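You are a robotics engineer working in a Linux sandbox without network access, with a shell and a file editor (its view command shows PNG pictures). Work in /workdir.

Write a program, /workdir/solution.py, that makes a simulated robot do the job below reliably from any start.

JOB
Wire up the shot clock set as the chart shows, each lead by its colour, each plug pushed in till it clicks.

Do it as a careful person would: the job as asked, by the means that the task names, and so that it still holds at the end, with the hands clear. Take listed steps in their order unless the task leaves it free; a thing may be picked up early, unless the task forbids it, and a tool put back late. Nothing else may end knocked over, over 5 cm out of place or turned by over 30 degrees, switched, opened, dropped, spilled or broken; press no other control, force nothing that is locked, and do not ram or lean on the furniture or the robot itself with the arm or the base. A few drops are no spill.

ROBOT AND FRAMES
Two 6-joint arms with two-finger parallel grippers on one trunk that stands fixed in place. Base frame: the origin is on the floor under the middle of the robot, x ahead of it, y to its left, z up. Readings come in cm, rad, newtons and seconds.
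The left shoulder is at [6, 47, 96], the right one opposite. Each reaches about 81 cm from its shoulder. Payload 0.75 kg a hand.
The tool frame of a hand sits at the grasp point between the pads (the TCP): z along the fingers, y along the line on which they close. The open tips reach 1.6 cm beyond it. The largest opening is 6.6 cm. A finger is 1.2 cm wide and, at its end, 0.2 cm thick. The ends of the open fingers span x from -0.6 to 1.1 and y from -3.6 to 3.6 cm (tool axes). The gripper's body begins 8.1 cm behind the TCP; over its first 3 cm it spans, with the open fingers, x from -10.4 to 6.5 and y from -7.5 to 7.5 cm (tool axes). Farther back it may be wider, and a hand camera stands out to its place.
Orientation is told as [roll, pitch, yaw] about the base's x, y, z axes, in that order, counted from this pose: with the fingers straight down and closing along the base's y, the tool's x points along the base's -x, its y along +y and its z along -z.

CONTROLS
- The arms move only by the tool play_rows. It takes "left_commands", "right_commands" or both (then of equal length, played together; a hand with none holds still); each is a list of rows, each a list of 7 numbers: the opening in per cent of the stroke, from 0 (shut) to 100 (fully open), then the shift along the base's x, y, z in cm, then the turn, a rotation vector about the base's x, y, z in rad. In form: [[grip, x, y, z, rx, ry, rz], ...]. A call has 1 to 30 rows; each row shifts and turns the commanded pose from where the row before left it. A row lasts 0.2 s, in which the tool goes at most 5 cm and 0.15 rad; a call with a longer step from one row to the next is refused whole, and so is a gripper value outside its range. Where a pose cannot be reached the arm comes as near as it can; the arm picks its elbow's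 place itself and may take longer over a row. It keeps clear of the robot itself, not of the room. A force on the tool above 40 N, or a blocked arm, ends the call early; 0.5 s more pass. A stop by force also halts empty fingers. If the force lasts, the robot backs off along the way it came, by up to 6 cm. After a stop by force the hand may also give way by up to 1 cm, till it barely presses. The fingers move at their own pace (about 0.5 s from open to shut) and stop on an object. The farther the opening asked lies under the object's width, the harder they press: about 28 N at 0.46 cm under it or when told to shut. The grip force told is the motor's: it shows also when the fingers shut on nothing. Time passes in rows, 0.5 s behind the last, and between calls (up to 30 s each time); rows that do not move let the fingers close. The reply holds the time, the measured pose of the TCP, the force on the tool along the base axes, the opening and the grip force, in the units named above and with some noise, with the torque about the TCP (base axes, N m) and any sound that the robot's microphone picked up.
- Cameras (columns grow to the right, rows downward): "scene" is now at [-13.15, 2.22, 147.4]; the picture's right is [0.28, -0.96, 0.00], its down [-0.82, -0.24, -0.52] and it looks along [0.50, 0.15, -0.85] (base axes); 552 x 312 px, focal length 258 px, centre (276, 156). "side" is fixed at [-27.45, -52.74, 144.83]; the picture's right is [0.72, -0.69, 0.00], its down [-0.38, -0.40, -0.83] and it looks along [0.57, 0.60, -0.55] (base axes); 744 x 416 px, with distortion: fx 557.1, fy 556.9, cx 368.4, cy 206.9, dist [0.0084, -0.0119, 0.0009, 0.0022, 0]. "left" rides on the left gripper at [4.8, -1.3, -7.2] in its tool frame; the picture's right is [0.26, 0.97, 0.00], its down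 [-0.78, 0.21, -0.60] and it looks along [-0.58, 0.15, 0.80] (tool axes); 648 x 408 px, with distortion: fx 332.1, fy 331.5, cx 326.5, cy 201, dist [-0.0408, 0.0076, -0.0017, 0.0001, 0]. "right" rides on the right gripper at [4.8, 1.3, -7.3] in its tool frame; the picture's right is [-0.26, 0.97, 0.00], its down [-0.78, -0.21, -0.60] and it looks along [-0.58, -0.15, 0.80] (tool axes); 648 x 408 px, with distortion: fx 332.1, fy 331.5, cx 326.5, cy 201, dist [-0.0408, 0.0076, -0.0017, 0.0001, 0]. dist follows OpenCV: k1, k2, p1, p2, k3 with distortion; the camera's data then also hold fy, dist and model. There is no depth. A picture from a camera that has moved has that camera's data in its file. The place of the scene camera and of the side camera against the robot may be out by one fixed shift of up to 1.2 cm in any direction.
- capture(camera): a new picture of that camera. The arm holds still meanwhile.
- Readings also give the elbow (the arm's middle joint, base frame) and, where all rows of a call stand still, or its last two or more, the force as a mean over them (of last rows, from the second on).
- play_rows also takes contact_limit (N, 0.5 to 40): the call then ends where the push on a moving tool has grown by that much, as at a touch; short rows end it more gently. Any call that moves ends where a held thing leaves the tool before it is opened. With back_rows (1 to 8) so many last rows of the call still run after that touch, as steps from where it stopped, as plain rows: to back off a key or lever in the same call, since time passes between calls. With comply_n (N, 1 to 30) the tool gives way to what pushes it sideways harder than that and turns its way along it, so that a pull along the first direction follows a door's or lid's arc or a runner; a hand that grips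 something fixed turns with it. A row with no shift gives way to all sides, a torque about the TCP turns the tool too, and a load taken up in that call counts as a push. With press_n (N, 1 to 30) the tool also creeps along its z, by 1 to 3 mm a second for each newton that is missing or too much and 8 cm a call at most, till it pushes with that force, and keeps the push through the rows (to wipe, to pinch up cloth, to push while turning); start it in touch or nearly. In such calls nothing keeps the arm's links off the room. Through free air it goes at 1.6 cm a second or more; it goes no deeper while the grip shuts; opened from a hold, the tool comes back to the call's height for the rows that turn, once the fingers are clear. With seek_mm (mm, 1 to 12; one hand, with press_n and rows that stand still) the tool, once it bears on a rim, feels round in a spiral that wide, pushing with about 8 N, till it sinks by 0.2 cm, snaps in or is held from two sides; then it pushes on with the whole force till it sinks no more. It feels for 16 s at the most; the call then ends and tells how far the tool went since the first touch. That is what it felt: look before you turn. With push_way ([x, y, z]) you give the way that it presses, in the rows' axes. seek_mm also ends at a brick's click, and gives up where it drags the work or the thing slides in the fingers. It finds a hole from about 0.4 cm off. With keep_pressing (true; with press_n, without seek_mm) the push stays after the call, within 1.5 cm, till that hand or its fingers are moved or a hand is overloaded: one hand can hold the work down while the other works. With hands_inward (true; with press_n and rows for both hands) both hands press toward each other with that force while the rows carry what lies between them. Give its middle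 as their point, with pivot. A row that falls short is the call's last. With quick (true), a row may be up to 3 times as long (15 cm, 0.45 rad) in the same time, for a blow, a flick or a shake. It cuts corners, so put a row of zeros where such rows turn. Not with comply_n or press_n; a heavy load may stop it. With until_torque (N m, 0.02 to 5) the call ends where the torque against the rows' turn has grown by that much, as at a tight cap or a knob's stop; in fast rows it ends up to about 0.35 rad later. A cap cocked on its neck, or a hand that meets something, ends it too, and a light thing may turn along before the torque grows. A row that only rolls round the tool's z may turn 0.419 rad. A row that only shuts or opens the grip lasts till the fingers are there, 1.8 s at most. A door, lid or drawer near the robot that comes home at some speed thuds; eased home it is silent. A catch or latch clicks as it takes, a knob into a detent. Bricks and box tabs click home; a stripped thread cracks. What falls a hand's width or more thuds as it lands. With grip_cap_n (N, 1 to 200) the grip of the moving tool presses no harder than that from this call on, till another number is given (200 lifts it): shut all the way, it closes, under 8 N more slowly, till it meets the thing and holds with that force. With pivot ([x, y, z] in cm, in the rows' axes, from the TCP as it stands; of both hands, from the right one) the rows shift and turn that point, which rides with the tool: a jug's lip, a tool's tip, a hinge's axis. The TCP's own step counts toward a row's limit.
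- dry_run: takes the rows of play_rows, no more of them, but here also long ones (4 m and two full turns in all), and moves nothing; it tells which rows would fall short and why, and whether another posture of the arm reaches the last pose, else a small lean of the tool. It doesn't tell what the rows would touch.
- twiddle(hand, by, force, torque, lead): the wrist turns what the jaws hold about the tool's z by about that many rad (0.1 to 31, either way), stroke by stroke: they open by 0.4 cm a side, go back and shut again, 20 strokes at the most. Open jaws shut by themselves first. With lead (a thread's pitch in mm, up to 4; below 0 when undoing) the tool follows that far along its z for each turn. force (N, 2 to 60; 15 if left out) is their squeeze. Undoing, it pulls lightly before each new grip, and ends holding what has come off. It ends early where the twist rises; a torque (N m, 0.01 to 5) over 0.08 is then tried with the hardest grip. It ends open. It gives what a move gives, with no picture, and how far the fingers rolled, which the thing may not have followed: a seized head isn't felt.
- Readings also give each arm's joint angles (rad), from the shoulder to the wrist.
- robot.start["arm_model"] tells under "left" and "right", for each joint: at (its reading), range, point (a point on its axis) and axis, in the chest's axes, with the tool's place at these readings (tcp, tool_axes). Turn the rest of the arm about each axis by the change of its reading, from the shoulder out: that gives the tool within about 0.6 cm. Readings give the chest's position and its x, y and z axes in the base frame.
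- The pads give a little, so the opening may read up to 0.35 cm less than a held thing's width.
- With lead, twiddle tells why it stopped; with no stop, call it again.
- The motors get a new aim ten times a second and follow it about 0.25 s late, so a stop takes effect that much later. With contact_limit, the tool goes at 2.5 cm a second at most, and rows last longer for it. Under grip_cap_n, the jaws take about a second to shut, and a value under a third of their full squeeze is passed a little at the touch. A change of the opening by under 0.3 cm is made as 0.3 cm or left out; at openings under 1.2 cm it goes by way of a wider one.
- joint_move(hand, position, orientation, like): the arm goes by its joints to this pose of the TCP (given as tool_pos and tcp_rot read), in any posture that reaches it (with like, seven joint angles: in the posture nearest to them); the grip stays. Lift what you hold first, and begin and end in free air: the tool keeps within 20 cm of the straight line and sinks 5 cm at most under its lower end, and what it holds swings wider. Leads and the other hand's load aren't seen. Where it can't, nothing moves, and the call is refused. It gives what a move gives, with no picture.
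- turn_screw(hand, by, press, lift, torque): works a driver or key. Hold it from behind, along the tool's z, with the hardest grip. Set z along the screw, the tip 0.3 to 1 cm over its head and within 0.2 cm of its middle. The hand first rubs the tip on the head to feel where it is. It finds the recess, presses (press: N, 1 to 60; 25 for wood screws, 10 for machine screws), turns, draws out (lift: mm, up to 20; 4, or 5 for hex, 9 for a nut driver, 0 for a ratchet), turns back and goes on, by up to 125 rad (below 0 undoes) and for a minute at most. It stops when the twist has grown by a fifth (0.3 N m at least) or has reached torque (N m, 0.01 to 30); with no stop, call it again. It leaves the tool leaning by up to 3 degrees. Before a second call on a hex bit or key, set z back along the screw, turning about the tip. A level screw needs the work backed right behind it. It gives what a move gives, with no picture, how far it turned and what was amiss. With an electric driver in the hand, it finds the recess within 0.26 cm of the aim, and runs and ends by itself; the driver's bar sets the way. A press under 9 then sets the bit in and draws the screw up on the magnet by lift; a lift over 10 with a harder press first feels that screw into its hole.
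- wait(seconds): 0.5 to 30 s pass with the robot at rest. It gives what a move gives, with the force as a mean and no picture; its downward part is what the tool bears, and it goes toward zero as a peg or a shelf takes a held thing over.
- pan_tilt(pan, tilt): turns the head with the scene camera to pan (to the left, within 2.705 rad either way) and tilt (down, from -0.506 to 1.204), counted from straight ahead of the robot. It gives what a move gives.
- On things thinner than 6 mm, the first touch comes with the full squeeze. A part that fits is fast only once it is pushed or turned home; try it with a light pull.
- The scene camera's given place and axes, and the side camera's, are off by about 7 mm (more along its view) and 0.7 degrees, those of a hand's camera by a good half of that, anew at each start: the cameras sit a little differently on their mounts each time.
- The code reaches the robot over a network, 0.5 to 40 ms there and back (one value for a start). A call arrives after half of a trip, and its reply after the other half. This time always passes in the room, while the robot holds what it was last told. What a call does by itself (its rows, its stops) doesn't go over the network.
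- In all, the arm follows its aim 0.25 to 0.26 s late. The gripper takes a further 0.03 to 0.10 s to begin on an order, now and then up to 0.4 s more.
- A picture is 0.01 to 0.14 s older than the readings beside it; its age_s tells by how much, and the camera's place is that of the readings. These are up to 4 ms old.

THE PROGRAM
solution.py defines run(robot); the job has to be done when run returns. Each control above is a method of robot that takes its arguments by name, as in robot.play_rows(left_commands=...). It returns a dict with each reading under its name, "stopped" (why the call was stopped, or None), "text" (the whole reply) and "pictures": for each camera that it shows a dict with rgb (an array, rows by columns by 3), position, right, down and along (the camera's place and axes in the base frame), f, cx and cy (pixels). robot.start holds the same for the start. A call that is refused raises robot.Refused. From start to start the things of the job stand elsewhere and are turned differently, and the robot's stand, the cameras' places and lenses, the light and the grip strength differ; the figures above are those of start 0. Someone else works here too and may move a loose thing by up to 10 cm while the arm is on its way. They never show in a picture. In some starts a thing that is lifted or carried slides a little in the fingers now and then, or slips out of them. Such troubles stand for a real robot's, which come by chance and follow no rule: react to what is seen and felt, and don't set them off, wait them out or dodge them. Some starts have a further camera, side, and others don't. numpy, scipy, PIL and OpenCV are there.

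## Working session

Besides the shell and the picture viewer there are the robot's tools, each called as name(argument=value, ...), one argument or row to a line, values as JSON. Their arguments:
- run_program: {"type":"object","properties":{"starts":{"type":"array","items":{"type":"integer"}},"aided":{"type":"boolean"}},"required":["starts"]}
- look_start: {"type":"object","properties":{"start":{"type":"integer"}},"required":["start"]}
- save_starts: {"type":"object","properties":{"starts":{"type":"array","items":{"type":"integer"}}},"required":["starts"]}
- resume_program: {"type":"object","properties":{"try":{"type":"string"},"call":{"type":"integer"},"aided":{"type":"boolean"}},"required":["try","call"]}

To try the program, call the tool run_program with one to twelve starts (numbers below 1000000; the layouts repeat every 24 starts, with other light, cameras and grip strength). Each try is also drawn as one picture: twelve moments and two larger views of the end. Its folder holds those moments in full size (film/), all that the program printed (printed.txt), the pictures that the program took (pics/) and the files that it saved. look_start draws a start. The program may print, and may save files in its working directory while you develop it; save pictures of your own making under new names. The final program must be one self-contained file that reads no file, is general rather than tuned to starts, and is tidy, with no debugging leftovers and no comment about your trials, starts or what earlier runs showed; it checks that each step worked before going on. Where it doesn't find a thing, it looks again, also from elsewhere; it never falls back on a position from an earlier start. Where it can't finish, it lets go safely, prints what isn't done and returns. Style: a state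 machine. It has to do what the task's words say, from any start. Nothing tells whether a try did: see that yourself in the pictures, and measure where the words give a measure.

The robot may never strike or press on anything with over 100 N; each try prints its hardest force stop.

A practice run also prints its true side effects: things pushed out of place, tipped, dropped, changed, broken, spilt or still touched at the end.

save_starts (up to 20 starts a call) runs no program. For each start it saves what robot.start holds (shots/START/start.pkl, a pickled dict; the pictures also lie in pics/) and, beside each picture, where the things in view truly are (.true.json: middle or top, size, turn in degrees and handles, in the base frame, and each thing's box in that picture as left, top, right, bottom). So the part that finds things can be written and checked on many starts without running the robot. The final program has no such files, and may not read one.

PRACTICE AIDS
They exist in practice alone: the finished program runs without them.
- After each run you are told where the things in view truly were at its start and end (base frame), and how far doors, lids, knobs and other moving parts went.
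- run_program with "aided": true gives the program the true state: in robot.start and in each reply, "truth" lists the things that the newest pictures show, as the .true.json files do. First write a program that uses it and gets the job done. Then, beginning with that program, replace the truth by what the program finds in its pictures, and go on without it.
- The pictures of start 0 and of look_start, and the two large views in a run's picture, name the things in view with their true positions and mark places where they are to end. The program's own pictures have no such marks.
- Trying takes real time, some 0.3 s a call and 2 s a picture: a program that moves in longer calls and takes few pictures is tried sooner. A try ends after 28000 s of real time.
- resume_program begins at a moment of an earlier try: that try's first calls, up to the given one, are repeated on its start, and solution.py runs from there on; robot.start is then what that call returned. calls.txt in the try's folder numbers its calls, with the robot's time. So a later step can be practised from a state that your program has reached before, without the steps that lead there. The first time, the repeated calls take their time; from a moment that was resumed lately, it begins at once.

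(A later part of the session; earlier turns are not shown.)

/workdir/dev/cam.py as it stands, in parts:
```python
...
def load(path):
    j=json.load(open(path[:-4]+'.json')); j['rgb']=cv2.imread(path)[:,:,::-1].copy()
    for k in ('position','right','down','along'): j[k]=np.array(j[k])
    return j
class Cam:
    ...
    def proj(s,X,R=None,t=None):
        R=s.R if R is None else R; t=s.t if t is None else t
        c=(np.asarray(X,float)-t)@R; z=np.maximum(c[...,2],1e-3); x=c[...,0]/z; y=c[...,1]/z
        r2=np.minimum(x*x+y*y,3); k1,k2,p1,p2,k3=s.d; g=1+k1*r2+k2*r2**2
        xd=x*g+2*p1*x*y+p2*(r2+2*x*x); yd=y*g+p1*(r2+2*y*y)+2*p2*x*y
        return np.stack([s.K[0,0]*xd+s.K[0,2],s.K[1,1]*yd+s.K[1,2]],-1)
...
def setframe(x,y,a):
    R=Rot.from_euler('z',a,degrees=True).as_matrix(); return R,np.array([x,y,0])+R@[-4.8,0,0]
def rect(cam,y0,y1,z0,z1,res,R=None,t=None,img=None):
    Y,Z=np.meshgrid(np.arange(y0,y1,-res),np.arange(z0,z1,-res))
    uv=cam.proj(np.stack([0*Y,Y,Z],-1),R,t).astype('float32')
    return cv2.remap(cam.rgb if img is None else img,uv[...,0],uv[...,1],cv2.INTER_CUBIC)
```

run_program(
  starts=[1,3,7,10,16],
  aided=true,
)

```text
start 1: the program ran to its end; ended at 52 s after 77 calls; force stops 0; side effects: none; picture: runs/004_start1/film.png
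truly, at the start (base frame, cm): blue lead middle [34.8, 27.3, 73.4]; blue plug middle [39.4, 43.6, 73.7], turned -48.0 degrees; blue plug middle [43.1, 42.1, 73.7], turned -115.0 degrees; red lead middle [36.9, 17.4, 73.5]; red plug middle [31.1, 33.0, 73.7], turned -167.0 degrees; red plug middle [34.8, 34.4, 74.2], turned 129.0 degrees; yellow lead middle [41.0, 16.2, 73.5]; yellow plug middle [40.5, 33.0, 73.7], turned 83.0 degrees; yellow plug middle [44.5, 32.8, 73.7], turned 101.0 degrees; white lead middle [36.9, -24.3, 74.3]; white plug middle [38.3, -9.1, 74.8], turned 8.0 degrees; hand switch middle [31.4, -10.1, 75.3], turned -82.0 degrees; game horn middle [57.1, 32.3, 79.8], turned -92.0 degrees; shot clock middle [56.5, 16.4, 80.8], turned -92.0 degrees; game console middle [55.8, -7.1, 77.3], turned -92.0 degrees; hand switch board middle [36.5, -21.5, 73.5], turned -82.0 degrees
truly, at the end (base frame, cm): blue lead middle [34.8, 27.3, 73.4]; blue plug middle [39.4, 43.6, 73.7], turned -48.0 degrees; blue plug middle [43.1, 42.1, 73.7], turned -115.0 degrees; red lead middle [36.9, 17.4, 73.5]; red plug middle [31.1, 33.0, 73.7], turned -167.0 degrees; red plug middle [34.8, 34.4, 74.2], turned 129.0 degrees; yellow lead middle [41.0, 16.2, 73.5]; yellow plug middle [40.5, 33.0, 73.7], turned 83.0 degrees; yellow plug middle [44.5, 32.8, 73.7], turned 101.0 degrees; white lead middle [36.9, -24.3, 74.3]; white plug middle [38.3, -9.1, 74.8], turned 8.0 degrees; possession arrow middle [54.7, -30.6, 79.8], turned -92.0 degrees; game horn middle [57.1, 32.3, 79.8], turned -92.0 degrees; hand switch board middle [36.5, -21.5, 73.5], turned -82.0 degrees; shot clock middle [56.5, 16.4, 80.8], turned -92.0 degrees; hand switch middle [31.4, -10.1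, 75.3], turned -82.0 degrees
.] err [-0.22 -0.17 -0.65] [0.1 0.6 0.1] F [ 0.7 -0.4 -5.8] w 6.61 None t 27.6 []
go right [37.3  -3.44 94.  ] err [-0.33 -0.18  0.25] [0.6 0.3 0.6] F [ -8.3 -12.6  -2.5] w 6.61 None t 30.1 []
go right [39.31 -2.94 88.  ] err [-0.18  0.    0.56] [ 0.9 -0.1  0.1] F [-1.1 -2.5  2.4] w 6.61 None t 31.2 []
go right [40.32 -2.67 81.  ] err [-0.06  0.01  0.84] [0.7 0.2 0.3] F [0.7 1.3 4.2] w 6.61 None t 32.4 []
go right [44.31 -3.18 79.  ] err [-0.09 -0.17  0.71] [0.8 0.1 0.1] F [1.2 1.8 3.6] w 6.61 None t 33.5 []
go right [46.79 -3.73 79.  ] err [-0.26 -0.5   0.44] [0.4 0.2 0.6] F [ -6.6 -12.9   2.4] w 6.61 None t 34.3 []
go right [39.29 -3.51 84.  ] err [-0.26 -0.15 -0.67] [-0.5  0.1  0.7] F [ 6.5 12.3 -5.6] w 6.61 None t 35.4 []
go right [39.11 -8.75 88.  ] err [-0.16 -0.26 -0.66] [-0.5  0.2  0.5] F [ 6.5 10.2 -4.4] w 6.61 None t 36.5 []
go right [ 40.05 -10.48  81.  ] err [-0.03 -0.08  0.92] [ 0.8 -0.1  0.3] F [0.7 1.3 3.8] w 6.61 None t 37.6 []
go right [44.08 -9.62 79.  ] err [-0.51 -0.57  0.56] [0.3 0.3 0.1] F [-6.5 -8.1  3.5] w 6.61 None t 38.6 []
go right [46.59 -9.41 79.  ] err [-0.47 -0.52  0.55] [0.5 0.  0.4] F [-7.1 -8.9  2.5] w 6.61 None t 39.3 []
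go right [39.09 -9.51 84.  ] err [-0.19 -0.18 -0.44] [-0.2  0.1  0.6] F [ 7.4 10.4 -6.3] w 6.61 None t 40.5 []
go right [ 38.88 -15.44  88.  ] err [-0.07 -0.09 -0.13] [-0.   0.4  0.4] F [ 7.2  7.4 -5.3] w 6.61 None t 41.6 []
go right [ 39.9  -14.94  81.  ] err [-0.16  0.02  1.16] [0.8 0.2 0.2] F [0.6 1.3 2.9] w 6.61 None t 42.7 []
go right [ 43.85 -16.2   79.  ] err [-0.45 -0.44  0.71] [0.2 0.4 0.3] F [-6.2 -6.2  2.7] w 6.61 None t 43.6 []
go right [ 46.37 -15.94  79.  ] err [-0.37 -0.32  0.69] [0.4 0.1 0.7] F [-6.  -6.9  3.8] w 6.61 None t 44.4 []
go right [ 38.88 -15.5   84.  ] err [-0.06 -0.15  0.08] [-0.1  0.4  0.6] F [ 6.7  7.8 -6.3] w 6.61 None t 45.5 []
go right [ 38.38 -29.73  88.  ] err [0.13 0.01 0.51] [ 0.8 -0.   0.2] F [ 8.7  4.9 -3.9] w 6.61 None t 46.8 []
go right [ 39.37 -29.93  81.  ] err [ 0.2  -0.09  1.24] [ 1.3 -0.3 -0.2] F [0.5 0.9 3.1] w 6.61 None t 48.0 []
go right [ 43.39 -29.52  79.  ] err [-0.37 -0.24  0.76] [0.6 0.2 0.2] F [-5.7 -3.7  4.5] w 6.61 None t 48.9 []
go right [ 45.84 -31.11  79.  ] err [-0.38 -0.4   0.9 ] [0.4 0.1 0.3] F [-5.9 -3.2  4.3] w 6.61 None t 49.6 []
go right [ 38.37 -30.    84.  ] err [0.21 0.09 0.4 ] [0.6 0.2 0.6] F [ 7.2  4.2 -5.2] w 6.61 None t 50.8 []
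go right [ 36. -40. 100.] err [-0.11  0.03  0.27] [0.8 0.7 0.1] F [ 2.1  0.1 -5.7] w 6.61 None t 52.3 []

start 3: the program ran to its end; ended at 50 s after 77 calls; force stops 0; side effects: none; picture: runs/004_start3/film.png
truly, at the start (base frame, cm): blue lead middle [44.8, 30.7, 73.3]; blue plug middle [39.7, 46.8, 73.8], turned 13.0 degrees; blue plug middle [43.8, 47.7, 73.7], turned 2.0 degrees; red lead middle [34.4, 22.5, 73.4]; red plug middle [30.3, 38.8, 73.7], turned 21.0 degrees; red plug middle [34.2, 39.6, 73.7], turned 24.0 degrees; yellow lead middle [44.3, 20.1, 73.4]; yellow plug middle [41.1, 36.7, 73.7], turned 35.0 degrees; yellow plug middle [45.4, 37.1, 73.7], turned 6.0 degrees; white lead middle [38.3, -26.7, 74.3]; white plug middle [42.3, -11.9, 74.8], turned -2.0 degrees; game horn middle [54.5, 39.3, 79.8], turned -88.0 degrees; shot clock middle [55.2, 23.4, 80.8], turned -88.0 degrees; possession arrow middle [57.1, -23.6, 79.8], turned -88.0 degrees; hand switch board middle [38.4, -23.8, 73.5], turned -92.0 degrees
truly, at the end (base frame, cm): blue lead middle [44.8, 30.7, 73.3]; blue plug middle [39.7, 46.8, 73.8], turned 13.0 degrees; blue plug middle [43.8, 47.7, 73.7], turned 2.0 degrees; red lead middle [34.4, 22.5, 73.4]; red plug middle [30.3, 38.8, 73.7], turned 21.0 degrees; red plug middle [34.2, 39.6, 73.7], turned 24.0 degrees; yellow lead middle [44.3, 20.1, 73.4]; yellow plug middle [41.1, 36.7, 73.7], turned 35.0 degrees; yellow plug middle [45.4, 37.1, 73.7], turned 6.0 degrees; white lead middle [38.3, -26.7, 74.3]; white plug middle [42.3, -11.9, 74.8], turned -2.0 degrees; game horn middle [54.5, 39.3, 79.8], turned -88.0 degrees; hand switch board middle [38.4, -23.8, 73.5], turned -92.0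 degrees; shot clock middle [55.2, 23.4, 80.8], turned -88.0 degrees; possession arrow middle [57.1, -23.6, 79.8], turned -88.0 degrees; hand switch middle [35.3, -11.7, 75.3], turned -92.0 degrees
.29 -0.61] [0.3 0.7 0.3] F [ 0.8 -0.2 -5.1] w 6.6 None t 24.9 []
go right [37.43  2.27 94.  ] err [-0.09 -0.34 -0.55] [-0.7 -0.1  0.3] F [ -9.7 -16.8  -3.8] w 6.6 None t 27.7 []
go right [39.43  2.21 88.  ] err [ 0.01 -0.27 -0.08] [-0.4 -0.4 -0.1] F [1.9 1.9 3.3] w 6.6 None t 28.6 []
go right [40.45  1.55 81.  ] err [-0.2  -0.67 -1.97] [-2.   0.6 -0.4] F [ 8.7 17.4 -5.6] w 6.6 None t 29.7 []
go right [44.45  1.67 79.  ] err [-0.21 -0.69 -0.5 ] [-1.   0.2 -0.1] F [ -7.9 -14.1   4.3] w 6.6 None t 30.7 []
go right [46.91  2.94 79.  ] err [-0.05 -0.5  -0.55] [-1.  -0.4 -0.1] F [ -9.6 -16.7   2.9] w 6.6 None t 31.4 []
go right [39.43  2.34 84.  ] err [-0.21 -0.44 -1.74] [-1.6 -0.2  0.6] F [ 8.1 16.7 -4.5] w 6.6 None t 32.6 []
go right [39.64 -3.77 88.  ] err [ 0.03 -0.27 -1.67] [-1.6 -0.2  0.2] F [11.1 14.9 -4.4] w 6.6 None t 33.7 []
go right [40.65 -4.03 81.  ] err [ 0.11 -0.34 -0.03] [-0.5 -0.2 -0.4] F [1.8 2.1 3.6] w 6.6 None t 35.0 []
go right [44.66 -4.37 79.  ] err [-0.16 -0.62 -0.2 ] [-1.   0.1 -0.7] F [-6.4 -9.2  4. ] w 6.6 None t 36.0 []
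go right [47.16 -4.3  79.  ] err [-0.12 -0.52 -0.31] [-0.9 -0.2 -0.3] F [ -7.9 -12.5   2.5] w 6.6 None t 36.7 []
go right [39.63 -3.66 84.  ] err [ 0.08 -0.42 -1.57] [-1.6 -0.2  0.3] F [ 6.5 12.9 -5.2] w 6.6 None t 37.8 []
go right [ 39.87 -10.53  88.  ] err [ 0.13 -0.27 -1.26] [-1.5 -0.1 -0.1] F [ 8.6 10.7 -3.8] w 6.6 None t 38.9 []
go right [40.84 -9.54 81.  ] err [ 0.16 -0.22  0.18] [-0.2 -0.2 -0.4] F [0.6 1.4 3.8] w 6.6 None t 40.0 []
go right [44.82 -8.97 79.  ] err [-0.31 -0.29 -0.25] [-0.6  0.1 -0.2] F [-6.4 -8.6  3.7] w 6.6 None t 41.0 []
go right [47.35 -9.83 79.  ] err [-0.13 -0.66 -0.32] [-0.7  0.  -0.5] F [-6.7 -8.4  3.9] w 6.6 None t 41.7 []
go right [39.84 -9.66 84.  ] err [ 0.09 -0.13 -1.24] [-1.5 -0.   0.1] F [ 6.4 10.2 -6.1] w 6.6 None t 42.8 []
go right [ 40.38 -24.95  88.  ] err [ 0.1  -0.19 -0.68] [-1.1 -0.1 -0.2] F [ 9.1  5.6 -3.9] w 6.6 None t 44.1 []
go right [ 41.34 -23.69  81.  ] err [ 0.   -0.07  0.4 ] [-0.1 -0.2 -0.9] F [1.2 1.9 3.9] w 6.6 None t 45.3 []
go right [ 45.31 -22.98  79.  ] err [-0.37 -0.29 -0.08] [-0.6  0.  -0.2] F [-5.4 -4.   3.8] w 6.6 None t 46.2 []
go right [ 47.88 -24.76  79.  ] err [-0.28 -0.5  -0.18] [-0.7 -0.1 -0.2] F [-6.7 -4.1  4.2] w 6.6 None t 46.9 []
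go right [ 40.35 -24.15  84.  ] err [-0.01 -0.18 -0.62] [-0.7  0.2 -0. ] F [ 6.3  5.5 -6. ] w 6.6 None t 48.0 []
go right [ 36. -40. 100.] err [-0.05 -0.08 -0.55] [-0.3  0.4  0.1] F [-0.7 -0.3 -5.1] w 6.6 None t 49.8 []

start 7: the program ran to its end; ended at 52 s after 77 calls; force stops 0; side effects: none; picture: runs/004_start7/film.png
truly, at the start (base frame, cm): blue lead middle [24.8, 20.1, 73.4]; blue plug middle [24.5, 36.8, 73.7], turned 9.0 degrees; blue plug middle [28.5, 36.8, 73.7], turned 13.0 degrees; red lead middle [33.2, 15.0, 73.4]; red plug middle [32.7, 31.8, 73.7], turned 10.0 degrees; red plug middle [36.7, 31.8, 73.7], turned 16.0 degrees; yellow lead middle [41.2, 21.0, 73.5]; yellow plug middle [40.3, 37.7, 73.7], turned 37.0 degrees; yellow plug middle [44.3, 37.8, 73.7], turned 170.0 degrees; white lead middle [36.4, -23.7, 74.3]; white plug middle [40.2, -8.9, 74.8], turned -1.0 degrees; hand switch middle [33.2, -8.8, 75.3], turned -91.0 degrees; game horn middle [52.8, 40.3, 79.8], turned -87.0 degrees; shot clock middle [53.6, 24.3, 80.8], turned -87.0 degrees; hand switch board middle [36.4, -20.8, 73.5], turned -91.0 degrees; game console middle [55.1, 0.8, 77.3], turned -87.0 degrees
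truly, at the end (base frame, cm): blue lead middle [24.8, 20.1, 73.4]; blue plug middle [24.5, 36.8, 73.7], turned 9.0 degrees; blue plug middle [28.5, 36.8, 73.7], turned 13.0 degrees; red lead middle [33.2, 15.0, 73.4]; red plug middle [32.7, 31.8, 73.7], turned 10.0 degrees; red plug middle [36.7, 31.8, 73.7], turned 16.0 degrees; yellow lead middle [41.2, 21.0, 73.5]; yellow plug middle [40.3, 37.7, 73.7], turned 37.0 degrees; yellow plug middle [44.3, 37.8, 73.7], turned 170.0 degrees; white lead middle [36.4, -23.7, 74.3]; white plug middle [40.2, -8.9, 74.8], turned -1.0 degrees; game horn middle [52.8, 40.3, 79.8], turned -87.0 degrees; shot clock middle [53.6, 24.3, 80.8], turned -87.0 degrees; hand switch board middle [36.4, -20.8, 73.5], turned -91.0 degrees; possession arrow middle [56.1, -22.7, 79.8], turned -87.0 degrees; hand switch middle [33.2, -8.8, 75.3], turned -91.0 degrees
3 -0.06 -0.61] [0.1 0.8 0.2] F [ 0.4 -0.1 -7.4] w 6.59 None t 26.5 []
go right [36.2   2.86 94.  ] err [-0.39 -0.07  0.15] [0.1 0.1 0.5] F [-10.  -17.5  -3.3] w 6.59 None t 29.2 []
go right [38.25  1.98 88.  ] err [ 0.   -0.34 -0.45] [-0.1  0.4 -0.1] F [ 7.4 13.   1.4] w 6.59 None t 30.2 []
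go right [39.23  2.36 81.  ] err [ 0.   -0.03  0.58] [0.6 0.2 0.1] F [1.1 1.  3.4] w 6.59 None t 31.3 []
go right [43.23  2.37 79.  ] err [-0.12 -0.34 -0.03] [0.2 0.3 0.6] F [ -8.1 -14.    3.6] w 6.59 None t 32.3 []
go right [45.68  3.39 79.  ] err [-0.   -0.49 -0.16] [-0.   0.1  0.5] F [ -9.5 -18.2   3.4] w 6.59 None t 33.0 []
go right [38.2   2.96 84.  ] err [ 0.06 -0.34 -1.11] [-0.6  0.1  0.5] F [ 8.8 17.6 -5.5] w 6.59 None t 34.2 []
go right [38.54 -3.68 88.  ] err [ 0.25 -0.25 -1.38] [-0.7  0.4 -0.2] F [10.5 16.1 -2.7] w 6.59 None t 35.3 []
go right [39.46 -2.02 81.  ] err [-0.09 -0.01  0.54] [ 0.8  0.  -0. ] F [1.  2.1 4.5] w 6.59 None t 36.4 []
go right [43.47 -2.17 79.  ] err [-0.22 -0.54  0.14] [-0.1  0.2  0.6] F [ -6.2 -10.8   4.2] w 6.59 None t 37.3 []
go right [45.97 -2.07 79.  ] err [-0.07 -0.46  0.18] [ 0.1 -0.1  0.7] F [ -8.2 -13.1   2.7] w 6.59 None t 38.1 []
go right [38.51 -3.03 84.  ] err [ 0.15 -0.05 -0.77] [-0.4  0.1  0.6] F [ 7.2 13.7 -5.1] w 6.59 None t 39.2 []
go right [38.81 -8.81 88.  ] err [-0.07 -0.06 -0.55] [-0.2  0.5  0.1] F [ 9.3 11.9 -4. ] w 6.59 None t 40.3 []
go right [39.86 -9.61 81.  ] err [ 0.04 -0.1   0.86] [ 0.8 -0.1 -0.2] F [1.3 1.8 4.5] w 6.59 None t 41.4 []
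go right [43.85 -9.34 79.  ] err [-0.39 -0.72  0.19] [0.2 0.2 0.4] F [-6.3 -8.1  3.9] w 6.59 None t 42.3 []
go right [46.27 -7.76 79.  ] err [-0.31 -0.52  0.3 ] [ 0.5 -0.1  0.9] F [-7.1 -9.4  4. ] w 6.59 None t 43.1 []
go right [38.82 -9.02 84.  ] err [-0.01 -0.04 -0.4 ] [-0.2  0.2  0.3] F [ 6.5 10.4 -7.3] w 6.59 None t 44.3 []
go right [ 39.62 -24.13  88.  ] err [0.22 0.03 0.01] [ 0.3  0.4 -0.1] F [ 8.   6.7 -3.1] w 6.59 None t 45.6 []
go right [ 40.56 -23.08  81.  ] err [0.23 0.07 0.81] [ 1.2 -0.4  0. ] F [1.  1.  4.4] w 6.59 None t 46.9 []
go right [ 44.53 -22.38  79.  ] err [-0.33 -0.23  0.45] [0.4 0.3 0.4] F [-5.3 -3.4  4.7] w 6.59 None t 47.9 []
go right [ 47.08 -23.32  79.  ] err [-0.58 -0.35  0.48] [0.2 0.1 0.4] F [-7.6 -5.1  4.6] w 6.59 None t 48.6 []
go right [ 39.58 -23.5   84.  ] err [-0.16 -0.04  0.17] [0.3 0.2 0.4] F [ 7.   5.7 -6.9] w 6.59 None t 49.7 []
go right [ 36. -40. 100.] err [-0.31  0.1  -0.06] [ 0.8  0.9 -0.2] F [ 1.7  0.9 -7.2] w 6.59 None t 51.6 []

start 10: the program ran to its end; ended at 52 s after 77 calls; force stops 0; side effects: none; picture: runs/004_start10/film.png
truly, at the start (base frame, cm): blue lead middle [26.6, 11.5, 72.6]; blue plug middle [29.5, 28.0, 73.7], turned -20.0 degrees; blue plug middle [33.5, 27.0, 73.7], turned -14.0 degrees; red lead middle [38.7, 14.8, 73.4]; red plug middle [37.9, 31.5, 73.7], turned 8.0 degrees; red plug middle [41.9, 31.6, 73.7], turned 12.0 degrees; yellow lead middle [45.2, 14.4, 73.5]; yellow plug middle [45.8, 31.1, 73.7], turned -5.0 degrees; yellow plug middle [49.8, 30.9, 73.7], turned 6.0 degrees; white lead middle [41.3, -27.3, 74.3]; white plug middle [45.9, -12.8, 74.8], turned -4.0 degrees; hand switch middle [38.9, -12.3, 75.3], turned -94.0 degrees; game horn middle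 [61.1, 32.6, 79.8], turned -92.0 degrees; game console middle [60.0, -6.9, 77.3], turned -92.0 degrees; hand switch board middle [41.5, -24.5, 73.5], turned -94.0 degrees; shot clock middle [60.6, 16.6, 80.8], turned -92.0 degrees
truly, at the end (base frame, cm): blue lead middle [26.6, 11.5, 72.6]; blue plug middle [29.5, 28.0, 73.7], turned -20.0 degrees; blue plug middle [33.5, 27.0, 73.7], turned -14.0 degrees; red lead middle [38.7, 14.8, 73.4]; red plug middle [37.9, 31.5, 73.7], turned 8.0 degrees; red plug middle [41.9, 31.6, 73.7], turned 12.0 degrees; yellow lead middle [45.2, 14.4, 73.5]; yellow plug middle [45.8, 31.1, 73.7], turned -5.0 degrees; yellow plug middle [49.8, 30.9, 73.7], turned 6.0 degrees; white lead middle [41.3, -27.3, 74.3]; white plug middle [45.9, -12.8, 74.8], turned -4.0 degrees; hand switch board middle [41.5, -24.5, 73.5], turned -94.0 degrees; possession arrow middle [58.9, -30.4, 79.8], turned -92.0 degrees; game horn middle [61.1, 32.6, 79.8], turned -92.0 degrees; hand switch middle [38.9, -12.3, 75.3], turned -94.0 degrees; shot clock middle [60.6, 16.6, 80.8], turned -92.0 degrees
4 -0.23] [0.1 0.3 0.3] F [ 6.9 -0.3 -1.1] w 6.61 None t 27.1 []
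go right [41.4  -3.24 94.  ] err [-0.49 -0.07  0.08] [0.4 0.3 0.3] F [-10.2 -13.8  -2.7] w 6.61 None t 29.6 []
go right [43.42 -2.45 88.  ] err [-0.44 -0.15  0.13] [-0.3 -0.   0.4] F [-10.9 -14.7  -0.3] w 6.61 None t 30.5 []
go right [44.41 -2.78 81.  ] err [ 0.04 -0.07  0.7 ] [ 0.6 -0.2 -0.1] F [0.7 1.7 4.1] w 6.61 None t 31.6 []
go right [48.4  -3.25 79.  ] err [-0.21 -0.2   0.38] [ 0.2  0.1 -0.3] F [-4.7 -6.6  3.2] w 6.61 None t 32.5 []
go right [50.91 -2.97 79.  ] err [-0.22 -0.36  0.15] [-0.  -0.   0.2] F [-10.1 -14.7   2.4] w 6.61 None t 33.3 []
go right [43.39 -3.31 84.  ] err [-0.19 -0.09 -1.08] [-0.8  0.4  0.3] F [ 9.3 15.  -6.1] w 6.61 None t 34.5 []
go right [43.17 -9.75 88.  ] err [ 0.03  0.04 -0.66] [-0.5  0.1  0. ] F [11.  11.7 -2.5] w 6.61 None t 35.6 []
go right [44.18 -9.37 81.  ] err [ 0.16 -0.08  0.84] [0.7 0.  0.1] F [-0.2  1.4  3.9] w 6.61 None t 36.7 []
go right [48.18 -9.66 79.  ] err [-0.26 -0.44  0.3 ] [0.2 0.6 0.3] F [-7.6 -7.   4.8] w 6.61 None t 37.7 []
go right [50.67 -9.75 79.  ] err [-0.04 -0.42  0.28] [0.4 0.1 0.3] F [-8.4 -9.2  2.1] w 6.61 None t 38.4 []
go right [43.19 -9.31 84.  ] err [ 0.01 -0.13 -0.77] [-0.4  0.3  0.6] F [ 8.7 10.9 -5.9] w 6.61 None t 39.5 []
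go right [ 43.01 -14.38  88.  ] err [-0.19 -0.35 -0.96] [-1.   0.5  0.1] F [ 0.5  0.7 -6.9] w 6.61 None t 40.7 []
go right [ 43.94 -16.28  81.  ] err [ 0.09 -0.15  0.61] [ 0.6  0.3 -0.1] F [2.8 2.5 3. ] w 6.61 None t 41.8 []
go right [ 48.   -14.69  79.  ] err [-0.36 -0.28  0.34] [0.4 0.3 0.5] F [-6.5 -6.7  3. ] w 6.61 None t 42.7 []
go right [ 50.46 -15.9   79.  ] err [-0.29 -0.46  0.39] [0.  0.2 0.1] F [-7.6 -6.9  3.3] w 6.61 None t 43.5 []
go right [ 42.98 -15.3   84.  ] err [-0.22 -0.08 -0.24] [-0.3  0.1  0.7] F [ 7.   7.8 -5.7] w 6.61 None t 44.6 []
go right [ 42.47 -29.84  88.  ] err [-0.01  0.14  0.07] [0.6 0.2 0.4] F [ 9.1  4.9 -4. ] w 6.61 None t 45.9 []
go right [ 43.48 -29.55  81.  ] err [ 0.07 -0.    1.01] [ 1.1 -0.2 -0.3] F [1.1 0.3 4.1] w 6.61 None t 47.0 []
go right [ 47.47 -29.91  79.  ] err [-0.33  0.05  0.64] [0.7 0.1 0.4] F [-5.6 -2.7  3.8] w 6.61 None t 48.1 []
go right [ 49.99 -29.44  79.  ] err [-0.45  0.05  0.66] [ 0.8 -0.2  1. ] F [-7.6 -4.   2.1] w 6.61 None t 48.8 []
go right [ 42.47 -29.8   84.  ] err [0.11 0.01 0.23] [0.5 0.2 0.5] F [ 7.4  3.7 -6. ] w 6.61 None t 50.0 []
go right [ 36. -40. 100.] err [-0.17  0.2   0.23] [0.6 0.8 0.2] F [ 1.3  0.7 -5.3] w 6.61 None t 51.7 []

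start 16: the program ran to its end; ended at 52 s after 77 calls; force stops 0; side effects: none; picture: runs/004_start16/film.png
truly, at the start (base frame, cm): blue lead middle [25.2, 19.4, 73.4]; blue plug middle [24.5, 36.1, 73.7], turned 11.0 degrees; blue plug middle [28.5, 36.2, 73.7], turned 15.0 degrees; red lead middle [33.8, 15.8, 73.4]; red plug middle [33.1, 32.5, 73.7], turned 11.0 degrees; red plug middle [37.1, 32.6, 73.7], turned 15.0 degrees; yellow lead middle [45.6, 16.8, 73.4]; yellow plug middle [42.6, 33.3, 73.7], turned 19.0 degrees; yellow plug middle [46.6, 33.9, 73.7], turned 18.0 degrees; white lead middle [36.1, -26.3, 74.3]; white plug middle [42.8, -12.7, 74.8], turned -13.0 degrees; hand switch middle [36.0, -11.1, 75.3], turned -103.0 degrees; game console middle [56.7, -7.2, 77.3], turned -92.0 degrees; shot clock middle [57.1, 16.3, 80.8], turned -92.0 degrees; game horn middle [57.6, 32.3, 79.8], turned -92.0 degrees; shot clock set board middle [57.0, -0.7, 73.5], turned -92.0 degrees
truly, at the end (base frame, cm): blue lead middle [25.2, 19.4, 73.4]; blue plug middle [24.5, 36.1, 73.7], turned 11.0 degrees; blue plug middle [28.5, 36.2, 73.7], turned 15.0 degrees; red lead middle [33.8, 15.8, 73.4]; red plug middle [33.1, 32.5, 73.7], turned 11.0 degrees; red plug middle [37.1, 32.6, 73.7], turned 15.0 degrees; yellow lead middle [45.6, 16.8, 73.4]; yellow plug middle [42.6, 33.3, 73.7], turned 19.0 degrees; yellow plug middle [46.6, 33.9, 73.7], turned 18.0 degrees; white lead middle [36.1, -26.3, 74.3]; white plug middle [42.8, -12.7, 74.8], turned -13.0 degrees; possession arrow middle [55.8, -30.7, 79.8], turned -92.0 degrees; game horn middle [57.6, 32.3, 79.8], turned -92.0 degrees; hand switch board middle [36.7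, -23.6, 73.5], turned -103.0 degrees; shot clock middle [57.1, 16.3, 80.8], turned -92.0 degrees; hand switch middle [36.0, -11.1, 75.3], turned -103.0 degrees
. 100.] err [-0.01  0.2  -0.65] [ 0.5  0.7 -0.2] F [ 0.5 -0.4 -5.3] w 6.6 None t 27.2 []
go right [37.9  -3.54 94.  ] err [-0.28 -0.2   0.37] [0.3 0.3 0.4] F [ -9.7 -14.1  -3.5] w 6.6 None t 29.7 []
go right [39.89 -3.71 88.  ] err [-0.04  0.07  0.89] [ 0.7 -0.4 -0.1] F [2.  2.7 4.9] w 6.6 None t 30.6 []
go right [40.92 -2.8  81.  ] err [0.16 0.04 0.77] [0.6 0.1 0.3] F [1.6 3.  4.8] w 6.6 None t 31.8 []
go right [44.92 -2.94 79.  ] err [-0.26 -0.44  0.19] [-0.3  0.5  0.3] F [ -8.3 -12.    3. ] w 6.6 None t 32.7 []
go right [47.39 -3.88 79.  ] err [-0.19 -0.41  0.09] [-0.3  0.1  0.3] F [ -9.9 -12.5   4. ] w 6.6 None t 33.5 []
go right [39.89 -3.61 84.  ] err [-0.26  0.   -0.83] [-0.3 -0.2  1. ] F [ 8.2 13.6 -5.3] w 6.6 None t 34.6 []
go right [39.71 -8.81 88.  ] err [ 0.03 -0.09 -0.7 ] [-0.1  0.   0.1] F [10.7 12.8 -3.2] w 6.6 None t 35.8 []
go right [40.68 -9.84 81.  ] err [ 0.11 -0.01  0.96] [ 0.6 -0.1  0.2] F [2.4 3.9 5.8] w 6.6 None t 37.1 []
go right [ 44.65 -10.57  79.  ] err [-0.41 -0.41  0.66] [0.3 0.3 0.8] F [ -7.1 -10.    2.8] w 6.6 None t 38.1 []
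go right [ 47.16 -10.36  79.  ] err [-0.1  -0.44  0.73] [0.1 0.  0.8] F [ -7.6 -11.6   3. ] w 6.6 None t 38.8 []
go right [39.69 -9.61 84.  ] err [-0.16  0.03 -0.4 ] [-0.4  0.   0.9] F [ 7.6 11.5 -5.7] w 6.6 None t 40.0 []
go right [ 39.48 -15.5   88.  ] err [-0.04  0.11 -0.26] [-0.1 -0.5  0.2] F [ 6.9  9.1 -3.3] w 6.6 None t 41.1 []
go right [ 40.46 -16.14  81.  ] err [0.   0.06 1.18] [ 0.9 -0.5  0.1] F [1.3 3.2 3.8] w 6.6 None t 42.3 []
go right [ 44.48 -15.54  79.  ] err [-0.49 -0.38  0.44] [0.1 0.3 0.6] F [-6.1 -7.   4.4] w 6.6 None t 43.2 []
go right [ 47.   -14.96  79.  ] err [-0.28 -0.35  0.17] [ 0.4 -0.1  0.9] F [-7.4 -8.2  2.8] w 6.6 None t 44.0 []
go right [ 39.48 -15.6   84.  ] err [ 0.18  0.07 -0.32] [0.  0.1 0.5] F [ 7.9 10.1 -7.5] w 6.6 None t 45.2 []
go right [ 38.99 -29.64  88.  ] err [0.06 0.24 0.54] [ 0.3 -0.2  0.4] F [ 8.5  5.3 -3.1] w 6.6 None t 46.5 []
go right [ 40.   -29.21  81.  ] err [0.13 0.11 1.03] [ 1.2 -0.3 -0.3] F [1.9 1.1 3.9] w 6.6 None t 47.7 []
go right [ 43.95 -30.73  79.  ] err [-0.57 -0.14  0.78] [0.7 0.3 0.5] F [-5.9 -2.7  3.5] w 6.6 None t 48.7 []
go right [ 46.46 -30.5   79.  ] err [-0.74  0.02  0.71] [0.8 0.1 1.1] F [-7.1 -4.8  1.6] w 6.6 None t 49.5 []
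go right [ 38.97 -30.1   84.  ] err [-0.02  0.06  0.67] [ 0.5 -0.1  0.5] F [ 7.2  3.9 -5.5] w 6.6 None t 50.6 []
go right [ 36. -40. 100.] err [0.04 0.34 0.17] [0.7 0.6 0.2] F [-1.9  0.2 -5.6] w 6.6 None t 52.2 []
```

```bash
cd /workdir; ls runs runs/*start7
```

```text
runs:
003_start3
004_start1
004_start10
004_start16
004_start3
004_start7

runs/004_start7:
calls.txt
film
film.png
log.pkl
pics
printed.txt
solution.py
```

```bash
cd /workdir; cat > dev/face.py <<'E'
import sys; sys.path.insert(0,'/workdir/dev')
from cam import *
from scipy.optimize import least_squares
def arc(x,y,a,b,t0,t1): 
    t=np.radians(np.linspace(t0,t1,13)); return list(zip(x+a*np.cos(t),y+b*np.sin(t)))
GLYPHS={
 'A':(72,[[(9,0),(36,66),(63,0)],[(20,23),(52,23)]]),
 'C':(72,[arc(39,34,27.5,29.5,35,325)]),
 'D':(72,[[(14,6),(14,63)]+arc(35,34.5,27,28.5,90,-90)+[(14,6)]]),
 'H':(72,[[(14,0),(14,69)],[(58,0),(58,69)],[(14,35),(58,35)]]),
 'I':(28,[[(14,0),(14,69)]]),
 'K':(72,[[(14,0),(14,69)],[(60,69),(14,24)],[(32,39),(63,0)]]),
 'L':(61,[[(14,69),(14,6),(58,6)]]),
 'N':(72,[[(13,0),(13,69),(59,0),(59,69)]]),
 'O':(78,[arc(39,34,27.5,29.5,0,360)]),
 'P':(67,[[(14,0),(14,63)]+arc(39,46.5,17,16.5,90,-90)+[(14,30)]]),
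 'R':(72,[[(14,0),(14,63)]+arc(43,47.5,17,15.5,90,-90)+[(14,32)],[(42,32),(62,0)]]),
 'S':(67,[arc(33,50,20,14,15,260)+arc(34,20,22,15,80,-170)]),
 'T':(61,[[(1,63),(60,63)],[(30.5,63),(30.5,0)]]),
 'U':(72,[[(13,69)]+arc(36,27,22.5,22,180,360)+[(58.5,69)]]),
 'W':(94,[[(7,69),(26,2),(47,67),(68,2),(87,69)]])}
# y, word, width, label height
SOCK=[(33,'INPUT',3.85,75.8),(21,'HORN',3.85,75.8),(13,'INPUT',3.85,75.8),(2.5,'ARROW',3.85,75.8),(-3.5,'DATA',3.85,75.8),(-9.5,'CLOCK',3.85,75.8),(-15.5,'SWITCH',3.85,75.8),(-30,'INPUT',3.85,75.8)]
SZ=77.6; RING=0.41
RES=0.04; Y0,Y1,Z0,Z1=43,-41,82,71.5
def template(SOCK=SOCK):
    k=4; r=RES/k; W=int(round((Y0-Y1)/RES)); H=int(round((Z0-Z1)/RES))
    im=np.zeros((H*k,W*k),'uint8'); marks=[]
    px=lambda y,z:np.stack([(Y0-np.asarray(y))/r+(k-1)/2,(Z0-np.asarray(z))/r+(k-1)/2],-1)
    for y,word,width,lz in SOCK:
        cv2.circle(im,tuple(np.round(px(y,SZ)*16).astype(int)),int(RING/r*16),255,int(0.07/r),cv2.LINE_AA,4)
        marks.append((y,SZ,.6,.6))
        adv=[GLYPHS[c][0]-7.4*(word[i:i+2] in('AT','TA')) for i,c in enumerate(word)]
        s=width/sum(adv); x=y+width/2; lay=np.zeros_like(im)
        for c,a in zip(word,adv):
            for st in GLYPHS[c][1]:
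                st=np.array(st,float); cv2.polylines(lay,[np.round(px(x-s*st[:,0],lz+s*(st[:,1]-34.5))*16).astype('int32')],False,255,int(round(13*s/r)),cv2.LINE_AA,4)
            marks.append((x-s*a/2,lz,.55,.7)); x-=s*a
        a,b=px([0,0],[lz+35*s,lz-35*s])[:,1].round().astype(int); im[a:b]|=lay[a:b]
    return cv2.resize(im,(W,H),interpolation=cv2.INTER_AREA).astype('float32')/255,np.array(marks)
T,MARKS=template()
def ink(cam,R,t):
    H,W=T.shape
    Y,Z=np.meshgrid(Y0-RES*np.arange(W),Z0-RES*np.arange(H))
    uv=cam.proj(np.stack([0*Y,Y,Z],-1),R,t).astype('float32')
    g=cam.rgb[:,:,1:].mean(2).astype('float32')
    im=cv2.remap(g,uv[...,0],uv[...,1],cv2.INTER_CUBIC,borderMode=cv2.BORDER_REPLICATE)
    ok=(uv[...,0]>0)&(uv[...,0]<g.shape[1]-1)&(uv[...,1]>0)&(uv[...,1]<g.shape[0]-1)
    im=cv2.GaussianBlur(im,(0,0),.7)
    return cv2.morphologyEx(im,cv2.MORPH_TOPHAT,np.ones((11,11)))*ok,ok
def peak(m):
    i,j=np.unravel_index(m.argmax(),m.shape)
    if not(0<i<m.shape[0]-1 and 0<j<m.shape[1]-1): return -1,0,0
    f=lambda a,b,c:.5*(a-c)/min(a-2*b+c,-1e-9)
    return m[i,j],j+f(*m[i,j-1:j+2]),i+f(*m[i-1:i+2,j])
def match(im,Tb,y,z,hw,hh,s):
    c,r=int(round((Y0-y)/RES)),int(round((Z0-z)/RES)); a,b,s=int(hw/RES),int(hh/RES),int(s/RES)
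    t=Tb[r-b:r+b+1,c-a:c+a+1]; r0,c0=max(r-b-s,0),max(c-a-s,0)
    w=im[r0:r+b+s+1,c0:c+a+s+1]
    if w.max()<8: return -1,y,z
    v,j,i=peak(cv2.matchTemplate(w+np.random.default_rng(0).random(w.shape,'float32'),t,cv2.TM_CCOEFF_NORMED))
    return v,y-(c0+j+a-c)*RES,z-(r0+i+b-r)*RES
def solve(cam,R0_,t0,X,uv,sig,piv,x0=None):
    def pose(x):
        d=cv2.Rodrigues(x[:3])[0]; return d@R0_,piv+d@(t0-piv)+x[3:]
    def f(x):
        e=cam.proj(X,*pose(x))-uv; n=np.linalg.norm(e,axis=1,keepdims=True)/sig+1e-9
        return np.r_[(e/sig*np.sqrt(np.log1p((n/2)**2))*2/n).ravel(),x[:3]/.07,x[3:]/1.]
    r=least_squares(f,np.zeros(6) if x0 is None else x0); return *pose(r.x),r.x,np.linalg.inv(r.jac.T@r.jac),np.linalg.norm(cam.proj(X,*pose(r.x))-uv,axis=1)
def locate(cam,R,t,piv,T=T,MARKS=MARKS):
    R1,t1=R,t; x=None
    Tb=cv2.GaussianBlur(T,(0,0),2.2); im,ok=ink(cam,R,t); im=cv2.GaussianBlur(im,(0,0),2)
    X=[];U=[]
    for y,w,wd,lz in SOCK:
        v,a,b=match(im,Tb,y,lz+.65,2.2,1.7,2.6)
        if v>.45: X+=[(0,y,lz+.65)]; U+=[cam.proj([0,a,b],R,t)]
    if not X: return None
    R1,t1,x,C,e=solve(cam,R,t,np.array(X),np.array(U),3,piv)
    for s,blur,sig in ((.45,1.5,1.5),(.25,1,.6),(.2,1,.4)):
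        im,ok=ink(cam,R1,t1); Tb=cv2.GaussianBlur(T,(0,0),blur); X=[];U=[];ID=[]
        for k,(y,z,hw,hh) in enumerate(MARKS):
            if not ok[int((Z0-z)/RES),int((Y0-y)/RES)]: continue
            v,a,b=match(im,Tb,y,z,hw,hh,s)
            if v>(.6 if s>.3 else .75): X+=[(0,y,z)]; U+=[cam.proj([0,a,b],R1,t1)]; ID+=[k]
        if len(X)<3: return None
        R1,t1,x,C,e=solve(cam,R,t,np.array(X),np.array(U),sig,piv,x)
    return dict(R=R1,t=t1,x=x,C=C,e=e,X=np.array(X),U=np.array(U),ID=ID)
POSE={0: ([49.69, 4.2], 2.75), 1: ([56.11, -0.63], -2.24), 3: ([56.18, 6.39], 2.38), 4: ([56.71, 4.5], -1.37), 5: ([58.85, -0.39], 0.81), 6: ([51.72, 4.26], 1.21), 7: ([54.8, 7.33], 2.98), 8: ([53.32, 2.81], 1.09), 9: ([55.41, 3.4], -2.27), 10: ([60.29, -0.4], -1.96), 11: ([54.17, 3.23], -1.66), 12: ([49.0, 6.32], 1.94), 13: ([56.59, 1.71], 1.37), 14: ([53.48, 0.51], 0.67), 15: ([57.5, -0.9], -1.36), 16: ([56.95, -0.7], -1.62), 17: ([55.0, 2.6], 0.35), 18: ([54.08, 3.0], -1.06), 19: ([56.52, 1.0], -1.56), 20: ([56.82, 2.31], -2.39), 21: ([53.54, -4.2], -0.11), 22: ([56.69, 5.6], 0.68), 23: ([56.79, 0.3], -2.03)}
if __name__=='__main__':
    np.set_printoptions(precision=2,suppress=True,linewidth=150)
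    res={}; acc=np.zeros(T.shape+(3,)); n=np.zeros(T.shape)+1e-3
    for s in (1,3,7,10,16):
        RS,tS=setframe(*POSE[s][0],POSE[s][1])
        for i,l in enumerate(pickle.load(open(f'runs/004_start{s}/log.pkl','rb'))['log']):
            c=Cam(l['pic']); r=locate(c,RS.T@c.R,RS.T@(c.t-tS),RS.T@(l['p']-tS)); res[s,i]=r
            if r is None: print(s,i,'none'); continue
            if s==3: print(s,i,len(r['e']),np.median(r['e']).round(2),np.degrees(r['x'][:3]),r['x'][3:],np.degrees(np.sqrt(np.diag(r['C'])[:3])))
            im=rect(c,Y0,Y1,Z0,Z1,RES,r['R'],r['t'])[:T.shape[0],:T.shape[1]]; w=np.zeros(T.shape)
            for _,y,z in r['X'][r['e']<1]: w[:,int((Y0-y-.6)/RES):int((Y0-y+.6)/RES)]=1
            w*=(im.sum(2)>0); acc+=im*w[...,None]; n+=w
    pickle.dump(res,open('dev/res.pkl','wb'))
    m=(acc/n[...,None])[:,:,::-1]; out=[]
    for y,*_ in SOCK:
        sl=np.s_[int((Z0-78.6)/RES):int((Z0-72.6)/RES),int((Y0-y-2.4)/RES):int((Y0-y+2.4)/RES)]
        a=m[sl].copy(); b=a.copy(); b[...,2]=T[sl]*200; out.append(np.vstack([a[:100],b]))
    cv2.imwrite('dev/a.png',cv2.resize(np.hstack([np.hstack(out)]).clip(0,255).astype('uint8'),None,fx=2,fy=2,interpolation=cv2.INTER_CUBIC))
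E
time python3 dev/face.py
```

```text
1 23 none
1 30 none
3 0 6 0.1 [ 3.41  2.56 -3.9 ] [0.36 0.3  0.52] [0.9  1.41 1.16]
3 1 6 0.15 [ 3.56  2.21 -3.74] [0.52 0.08 0.58] [0.7  1.77 1.43]
3 2 6 0.13 [ 3.2   1.56 -3.73] [ 0.72 -0.17  0.64] [0.57 1.76 1.3 ]
3 3 6 0.16 [ 4.    2.22 -4.89] [ 0.56 -0.24  0.37] [0.5  1.46 1.05]
3 4 9 0.51 [ 5.62 -0.73 -2.74] [-0.36 -0.58  0.53] [0.69 1.09 0.72]
3 5 5 0.12 [ 3.67  1.48 -4.16] [ 0.86 -0.15  0.71] [0.74 1.81 1.51]
3 6 5 0.15 [ 3.74  2.23 -4.24] [ 0.84 -0.44  0.65] [0.58 1.84 1.4 ]
3 7 10 0.87 [ 5.03 -2.1  -2.95] [-0.16 -0.74  0.3 ] [0.26 1.9  0.5 ]
3 8 10 0.91 [ 2.61  4.83 -5.66] [ 3.21  1.64 -0.64] [0.65 0.96 0.64]
3 9 4 0.11 [ 3.69  0.41 -4.4 ] [ 0.54 -0.12  0.74] [1.07 1.79 1.76]
3 10 none
3 11 6 0.15 [ 4.37  1.68 -4.29] [0.57 0.46 0.43] [0.48 1.48 1.04]
3 12 13 0.51 [ 7.83 -3.05  0.01] [-0.15 -0.75  0.01] [0.25 1.22 0.27]
3 13 none
3 14 6 0.1 [ 4.12  0.57 -3.27] [0.65 0.09 0.55] [0.56 1.91 1.41]
3 15 6 0.09 [ 4.25  1.13 -3.65] [ 0.48 -0.02  0.39] [0.49 1.51 1.08]
3 16 19 0.33 [ 1.4   0.58 -0.82] [-0.04 -0.16  0.11] [0.11 0.93 0.1 ]
3 17 14 0.33 [ 1.04  2.16 -1.57] [0.04 0.21 0.11] [0.15 1.4  0.34]
3 18 11 0.35 [ 1.51  2.22 -0.  ] [-0.06  0.06 -0.05] [0.33 1.28 0.77]
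3 19 7 0.41 [ 1.05  0.92 -0.3 ] [-0.49  0.37 -0.23] [0.39 1.7  0.84]
3 20 14 0.11 [ 0.29  0.53 -1.59] [ 0.37  0.37 -0.2 ] [0.18 0.98 0.19]
3 21 16 0.17 [ 0.89  1.18 -1.52] [ 0.19  0.28 -0.05] [0.06 1.04 0.1 ]
3 22 15 0.18 [ 1.29  1.91 -1.41] [0.07 0.3  0.01] [0.08 1.12 0.14]
3 23 15 0.23 [ 1.05  1.77 -0.96] [-0.21  0.45 -0.2 ] [0.04 0.91 0.04]
3 24 10 0.13 [ 0.37  0.05 -1.59] [ 0.26  0.44 -0.26] [0.12 1.29 0.13]
3 25 11 0.17 [ 1.04  1.53 -1.93] [ 0.1   0.24 -0.04] [0.5  1.25 0.99]
3 26 none
3 27 8 0.19 [ 0.86  2.15 -1.01] [-0.11  0.49 -0.23] [0.23 1.6  0.43]
3 28 12 0.14 [ 0.25  0.71 -1.64] [ 0.41  0.37 -0.11] [0.43 1.33 0.44]
3 29 8 0.28 [ 1.23  2.25 -1.62] [0.3  0.2  0.14] [0.32 1.82 0.57]
3 30 6 0.13 [ 1.2   3.1  -1.53] [0.12 0.25 0.04] [0.57 1.84 1.39]
3 31 6 0.14 [ 0.68  3.02 -1.66] [ 0.12  0.5  -0.15] [0.48 1.56 1.09]
10 31 none
16 6 none
real	0m42.194s
user	0m37.965s
sys	0m8.314s
```

View /workdir/dev/a.png

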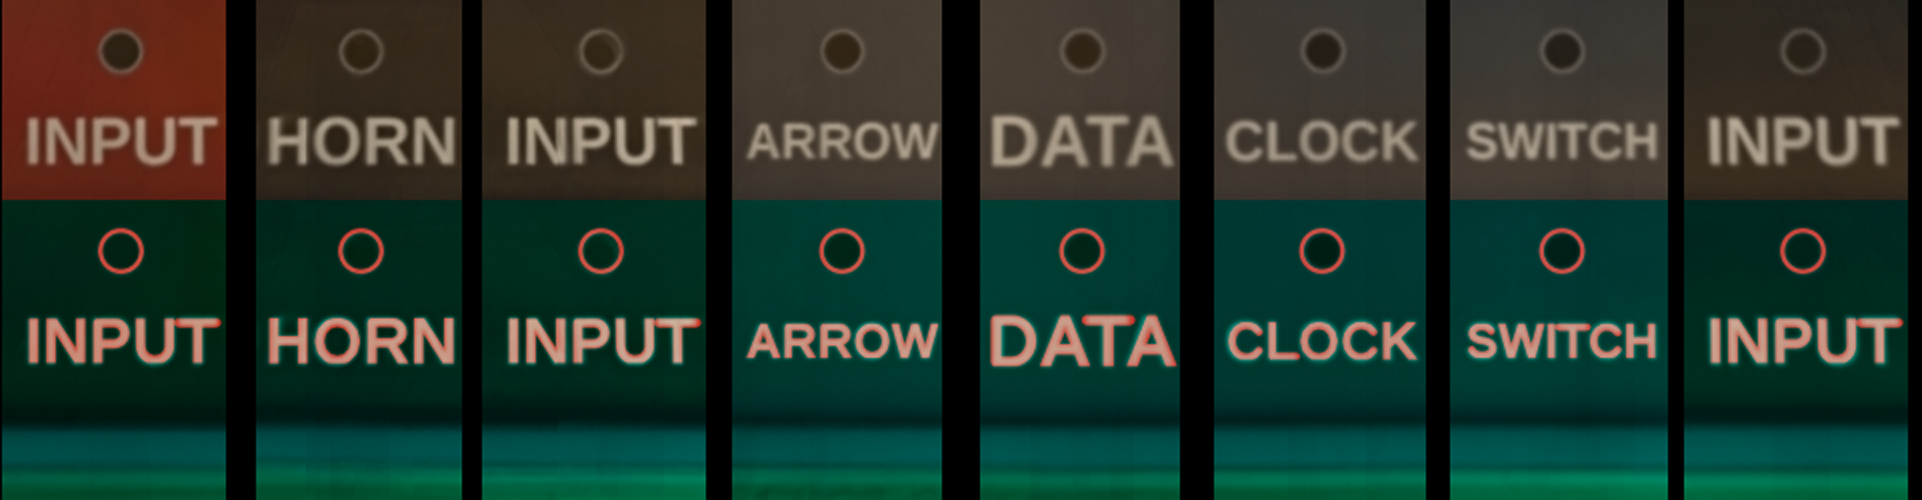

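```bash
cd /workdir; cat > dev/ba.py <<'E'
import sys; sys.path.insert(0,'/workdir/dev')
from face import *
import face
from scipy.sparse import lil_matrix
np.set_printoptions(precision=3,suppress=True,linewidth=150)
res=pickle.load(open('dev/res.pkl','rb'))
own=np.concatenate([[k]*(1+len(s[1])) for k,s in enumerate(SOCK)]); isring=np.concatenate([[1]+[0]*len(s[1]) for s in SOCK])
views=[]
for s in (1,3,7,10,16):
    RS,tS=setframe(*POSE[s][0],POSE[s][1])
    for i,l in enumerate(pickle.load(open(f'runs/004_start{s}/log.pkl','rb'))['log']):
        r=res[s,i]
        if r is None: continue
        c=Cam(l['pic']); R,t,piv=RS.T@c.R,RS.T@(c.t-tS),RS.T@(l['p']-tS)
        if np.linalg.norm(r['x'][3:])>2: continue
        im,ok=ink(c,r['R'],r['t']); Tb=cv2.GaussianBlur(T,(0,0),1); U=[];ID=[]
        for k,(y,z,hw,hh) in enumerate(MARKS):
            if not ok[int((Z0-z)/RES),int((Y0-y)/RES)]: continue
            v,a,b=match(im,Tb,y,z,hw,hh,.5)
            if v>.78: U+=[c.proj([0,a,b],r['R'],r['t'])]; ID+=[k]
        if len(ID)>=4: views.append((s,i,c,R,t,piv,np.array(ID),np.array(U),r['x']))
print(len(views))
sy=np.array([s[0] for s in SOCK])
def marks(m):
    dy,sc,oy,oz=m.reshape(4,8)
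    y=sy[own]+dy[own]+(1-isring)*((MARKS[:,0]-sy[own])*(1+sc[own])+oy[own]); z=MARKS[:,1]+(1-isring)*oz[own]
    return np.c_[0*y,y,z]
def f(x):
    X=marks(x[:32]); out=[]
    for k,(s,i,c,R,t,piv,ID,U,_) in enumerate(views):
        p=x[32+6*k:38+6*k]; d=cv2.Rodrigues(p[:3])[0]
        out+=[((c.proj(X[ID],d@R,piv+d@(t-piv)+p[3:])-U)/.25).ravel(),p[:3]/.1,p[3:]/1.5]
    return np.r_[np.concatenate(out),x[0]*1000,x[7]*1000,x[:32]]
x0=np.r_[np.zeros(32),np.concatenate([v[8] for v in views])]
S=lil_matrix((len(f(x0)),len(x0))); S[:,:32]=1; a=0
for k,v in enumerate(views): n=2*len(v[6])+6; S[a:a+n,32+6*k:38+6*k]=1; a+=n
from scipy.optimize._numdiff import approx_derivative
x=x0
for it in range(12):
    r=f(x); Jm=approx_derivative(f,x,method='2-point',sparsity=S).toarray(); w=1/(1+(r/(6 if it<4 else 2))**2); w[-34:]=1
    x=x-np.linalg.solve(Jm.T@(Jm*w[:,None]),Jm.T@(w*r))
print(np.median(np.abs(f(x)))*.25)
dy,sc,oy,oz=x[:32].reshape(4,8); print(sy+dy,3.85*(1+sc),oy,75.8+oz,sep='\n')
print(np.sqrt(np.diag(np.linalg.inv(Jm.T@(Jm*w[:,None]))))[:8])
import collections
print(collections.Counter(tuple(sorted(set(own[v[6]].tolist()))) for v in views))
pickle.dump((views,x),open('dev/ba.pkl','wb'))
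E
time python3 dev/ba.py
```

```text
144
0.04795451091177938
[ 33.     21.482  12.525   2.516  -3.478  -9.476 -15.477 -30.   ]
[3.887 3.927 3.881 3.894 3.723 3.915 3.877 3.894]
[0.015 0.021 0.014 0.02  0.025 0.033 0.02  0.017]
[75.819 75.81  75.825 75.812 75.827 75.813 75.807 75.812]
[0.001 0.052 0.074 0.077 0.074 0.068 0.056 0.001]
Counter({(0,): 16, (7,): 13, (1,): 10, (4, 5, 6): 9, (0, 1): 8, (5, 6): 8, (4, 5, 6, 7): 7, (0, 2): 5, (1, 3, 4): 5, (3, 4, 5): 5, (6, 7): 5, (3, 4, 5, 7): 4, (2,): 4, (3, 5, 6): 4, (3, 5, 6, 7): 4, (0, 1, 3): 3, (1, 3, 5): 3, (3, 4, 5, 6): 3, (5, 6, 7): 3, (1, 3): 3, (4, 5): 3, (6,): 2, (2, 3, 4): 2, (3, 4): 2, (3, 4, 5, 6, 7): 2, (1, 2, 4): 1, (1, 2): 1, (2, 3, 4, 5, 6): 1, (4, 6): 1, (0, 3, 4): 1, (3,): 1, (2, 3, 4, 6): 1, (3, 4, 6): 1, (4, 6, 7): 1, (0, 2, 4): 1, (2, 3): 1})
real	0m11.738s
user	0m12.913s
sys	0m1.700s
```

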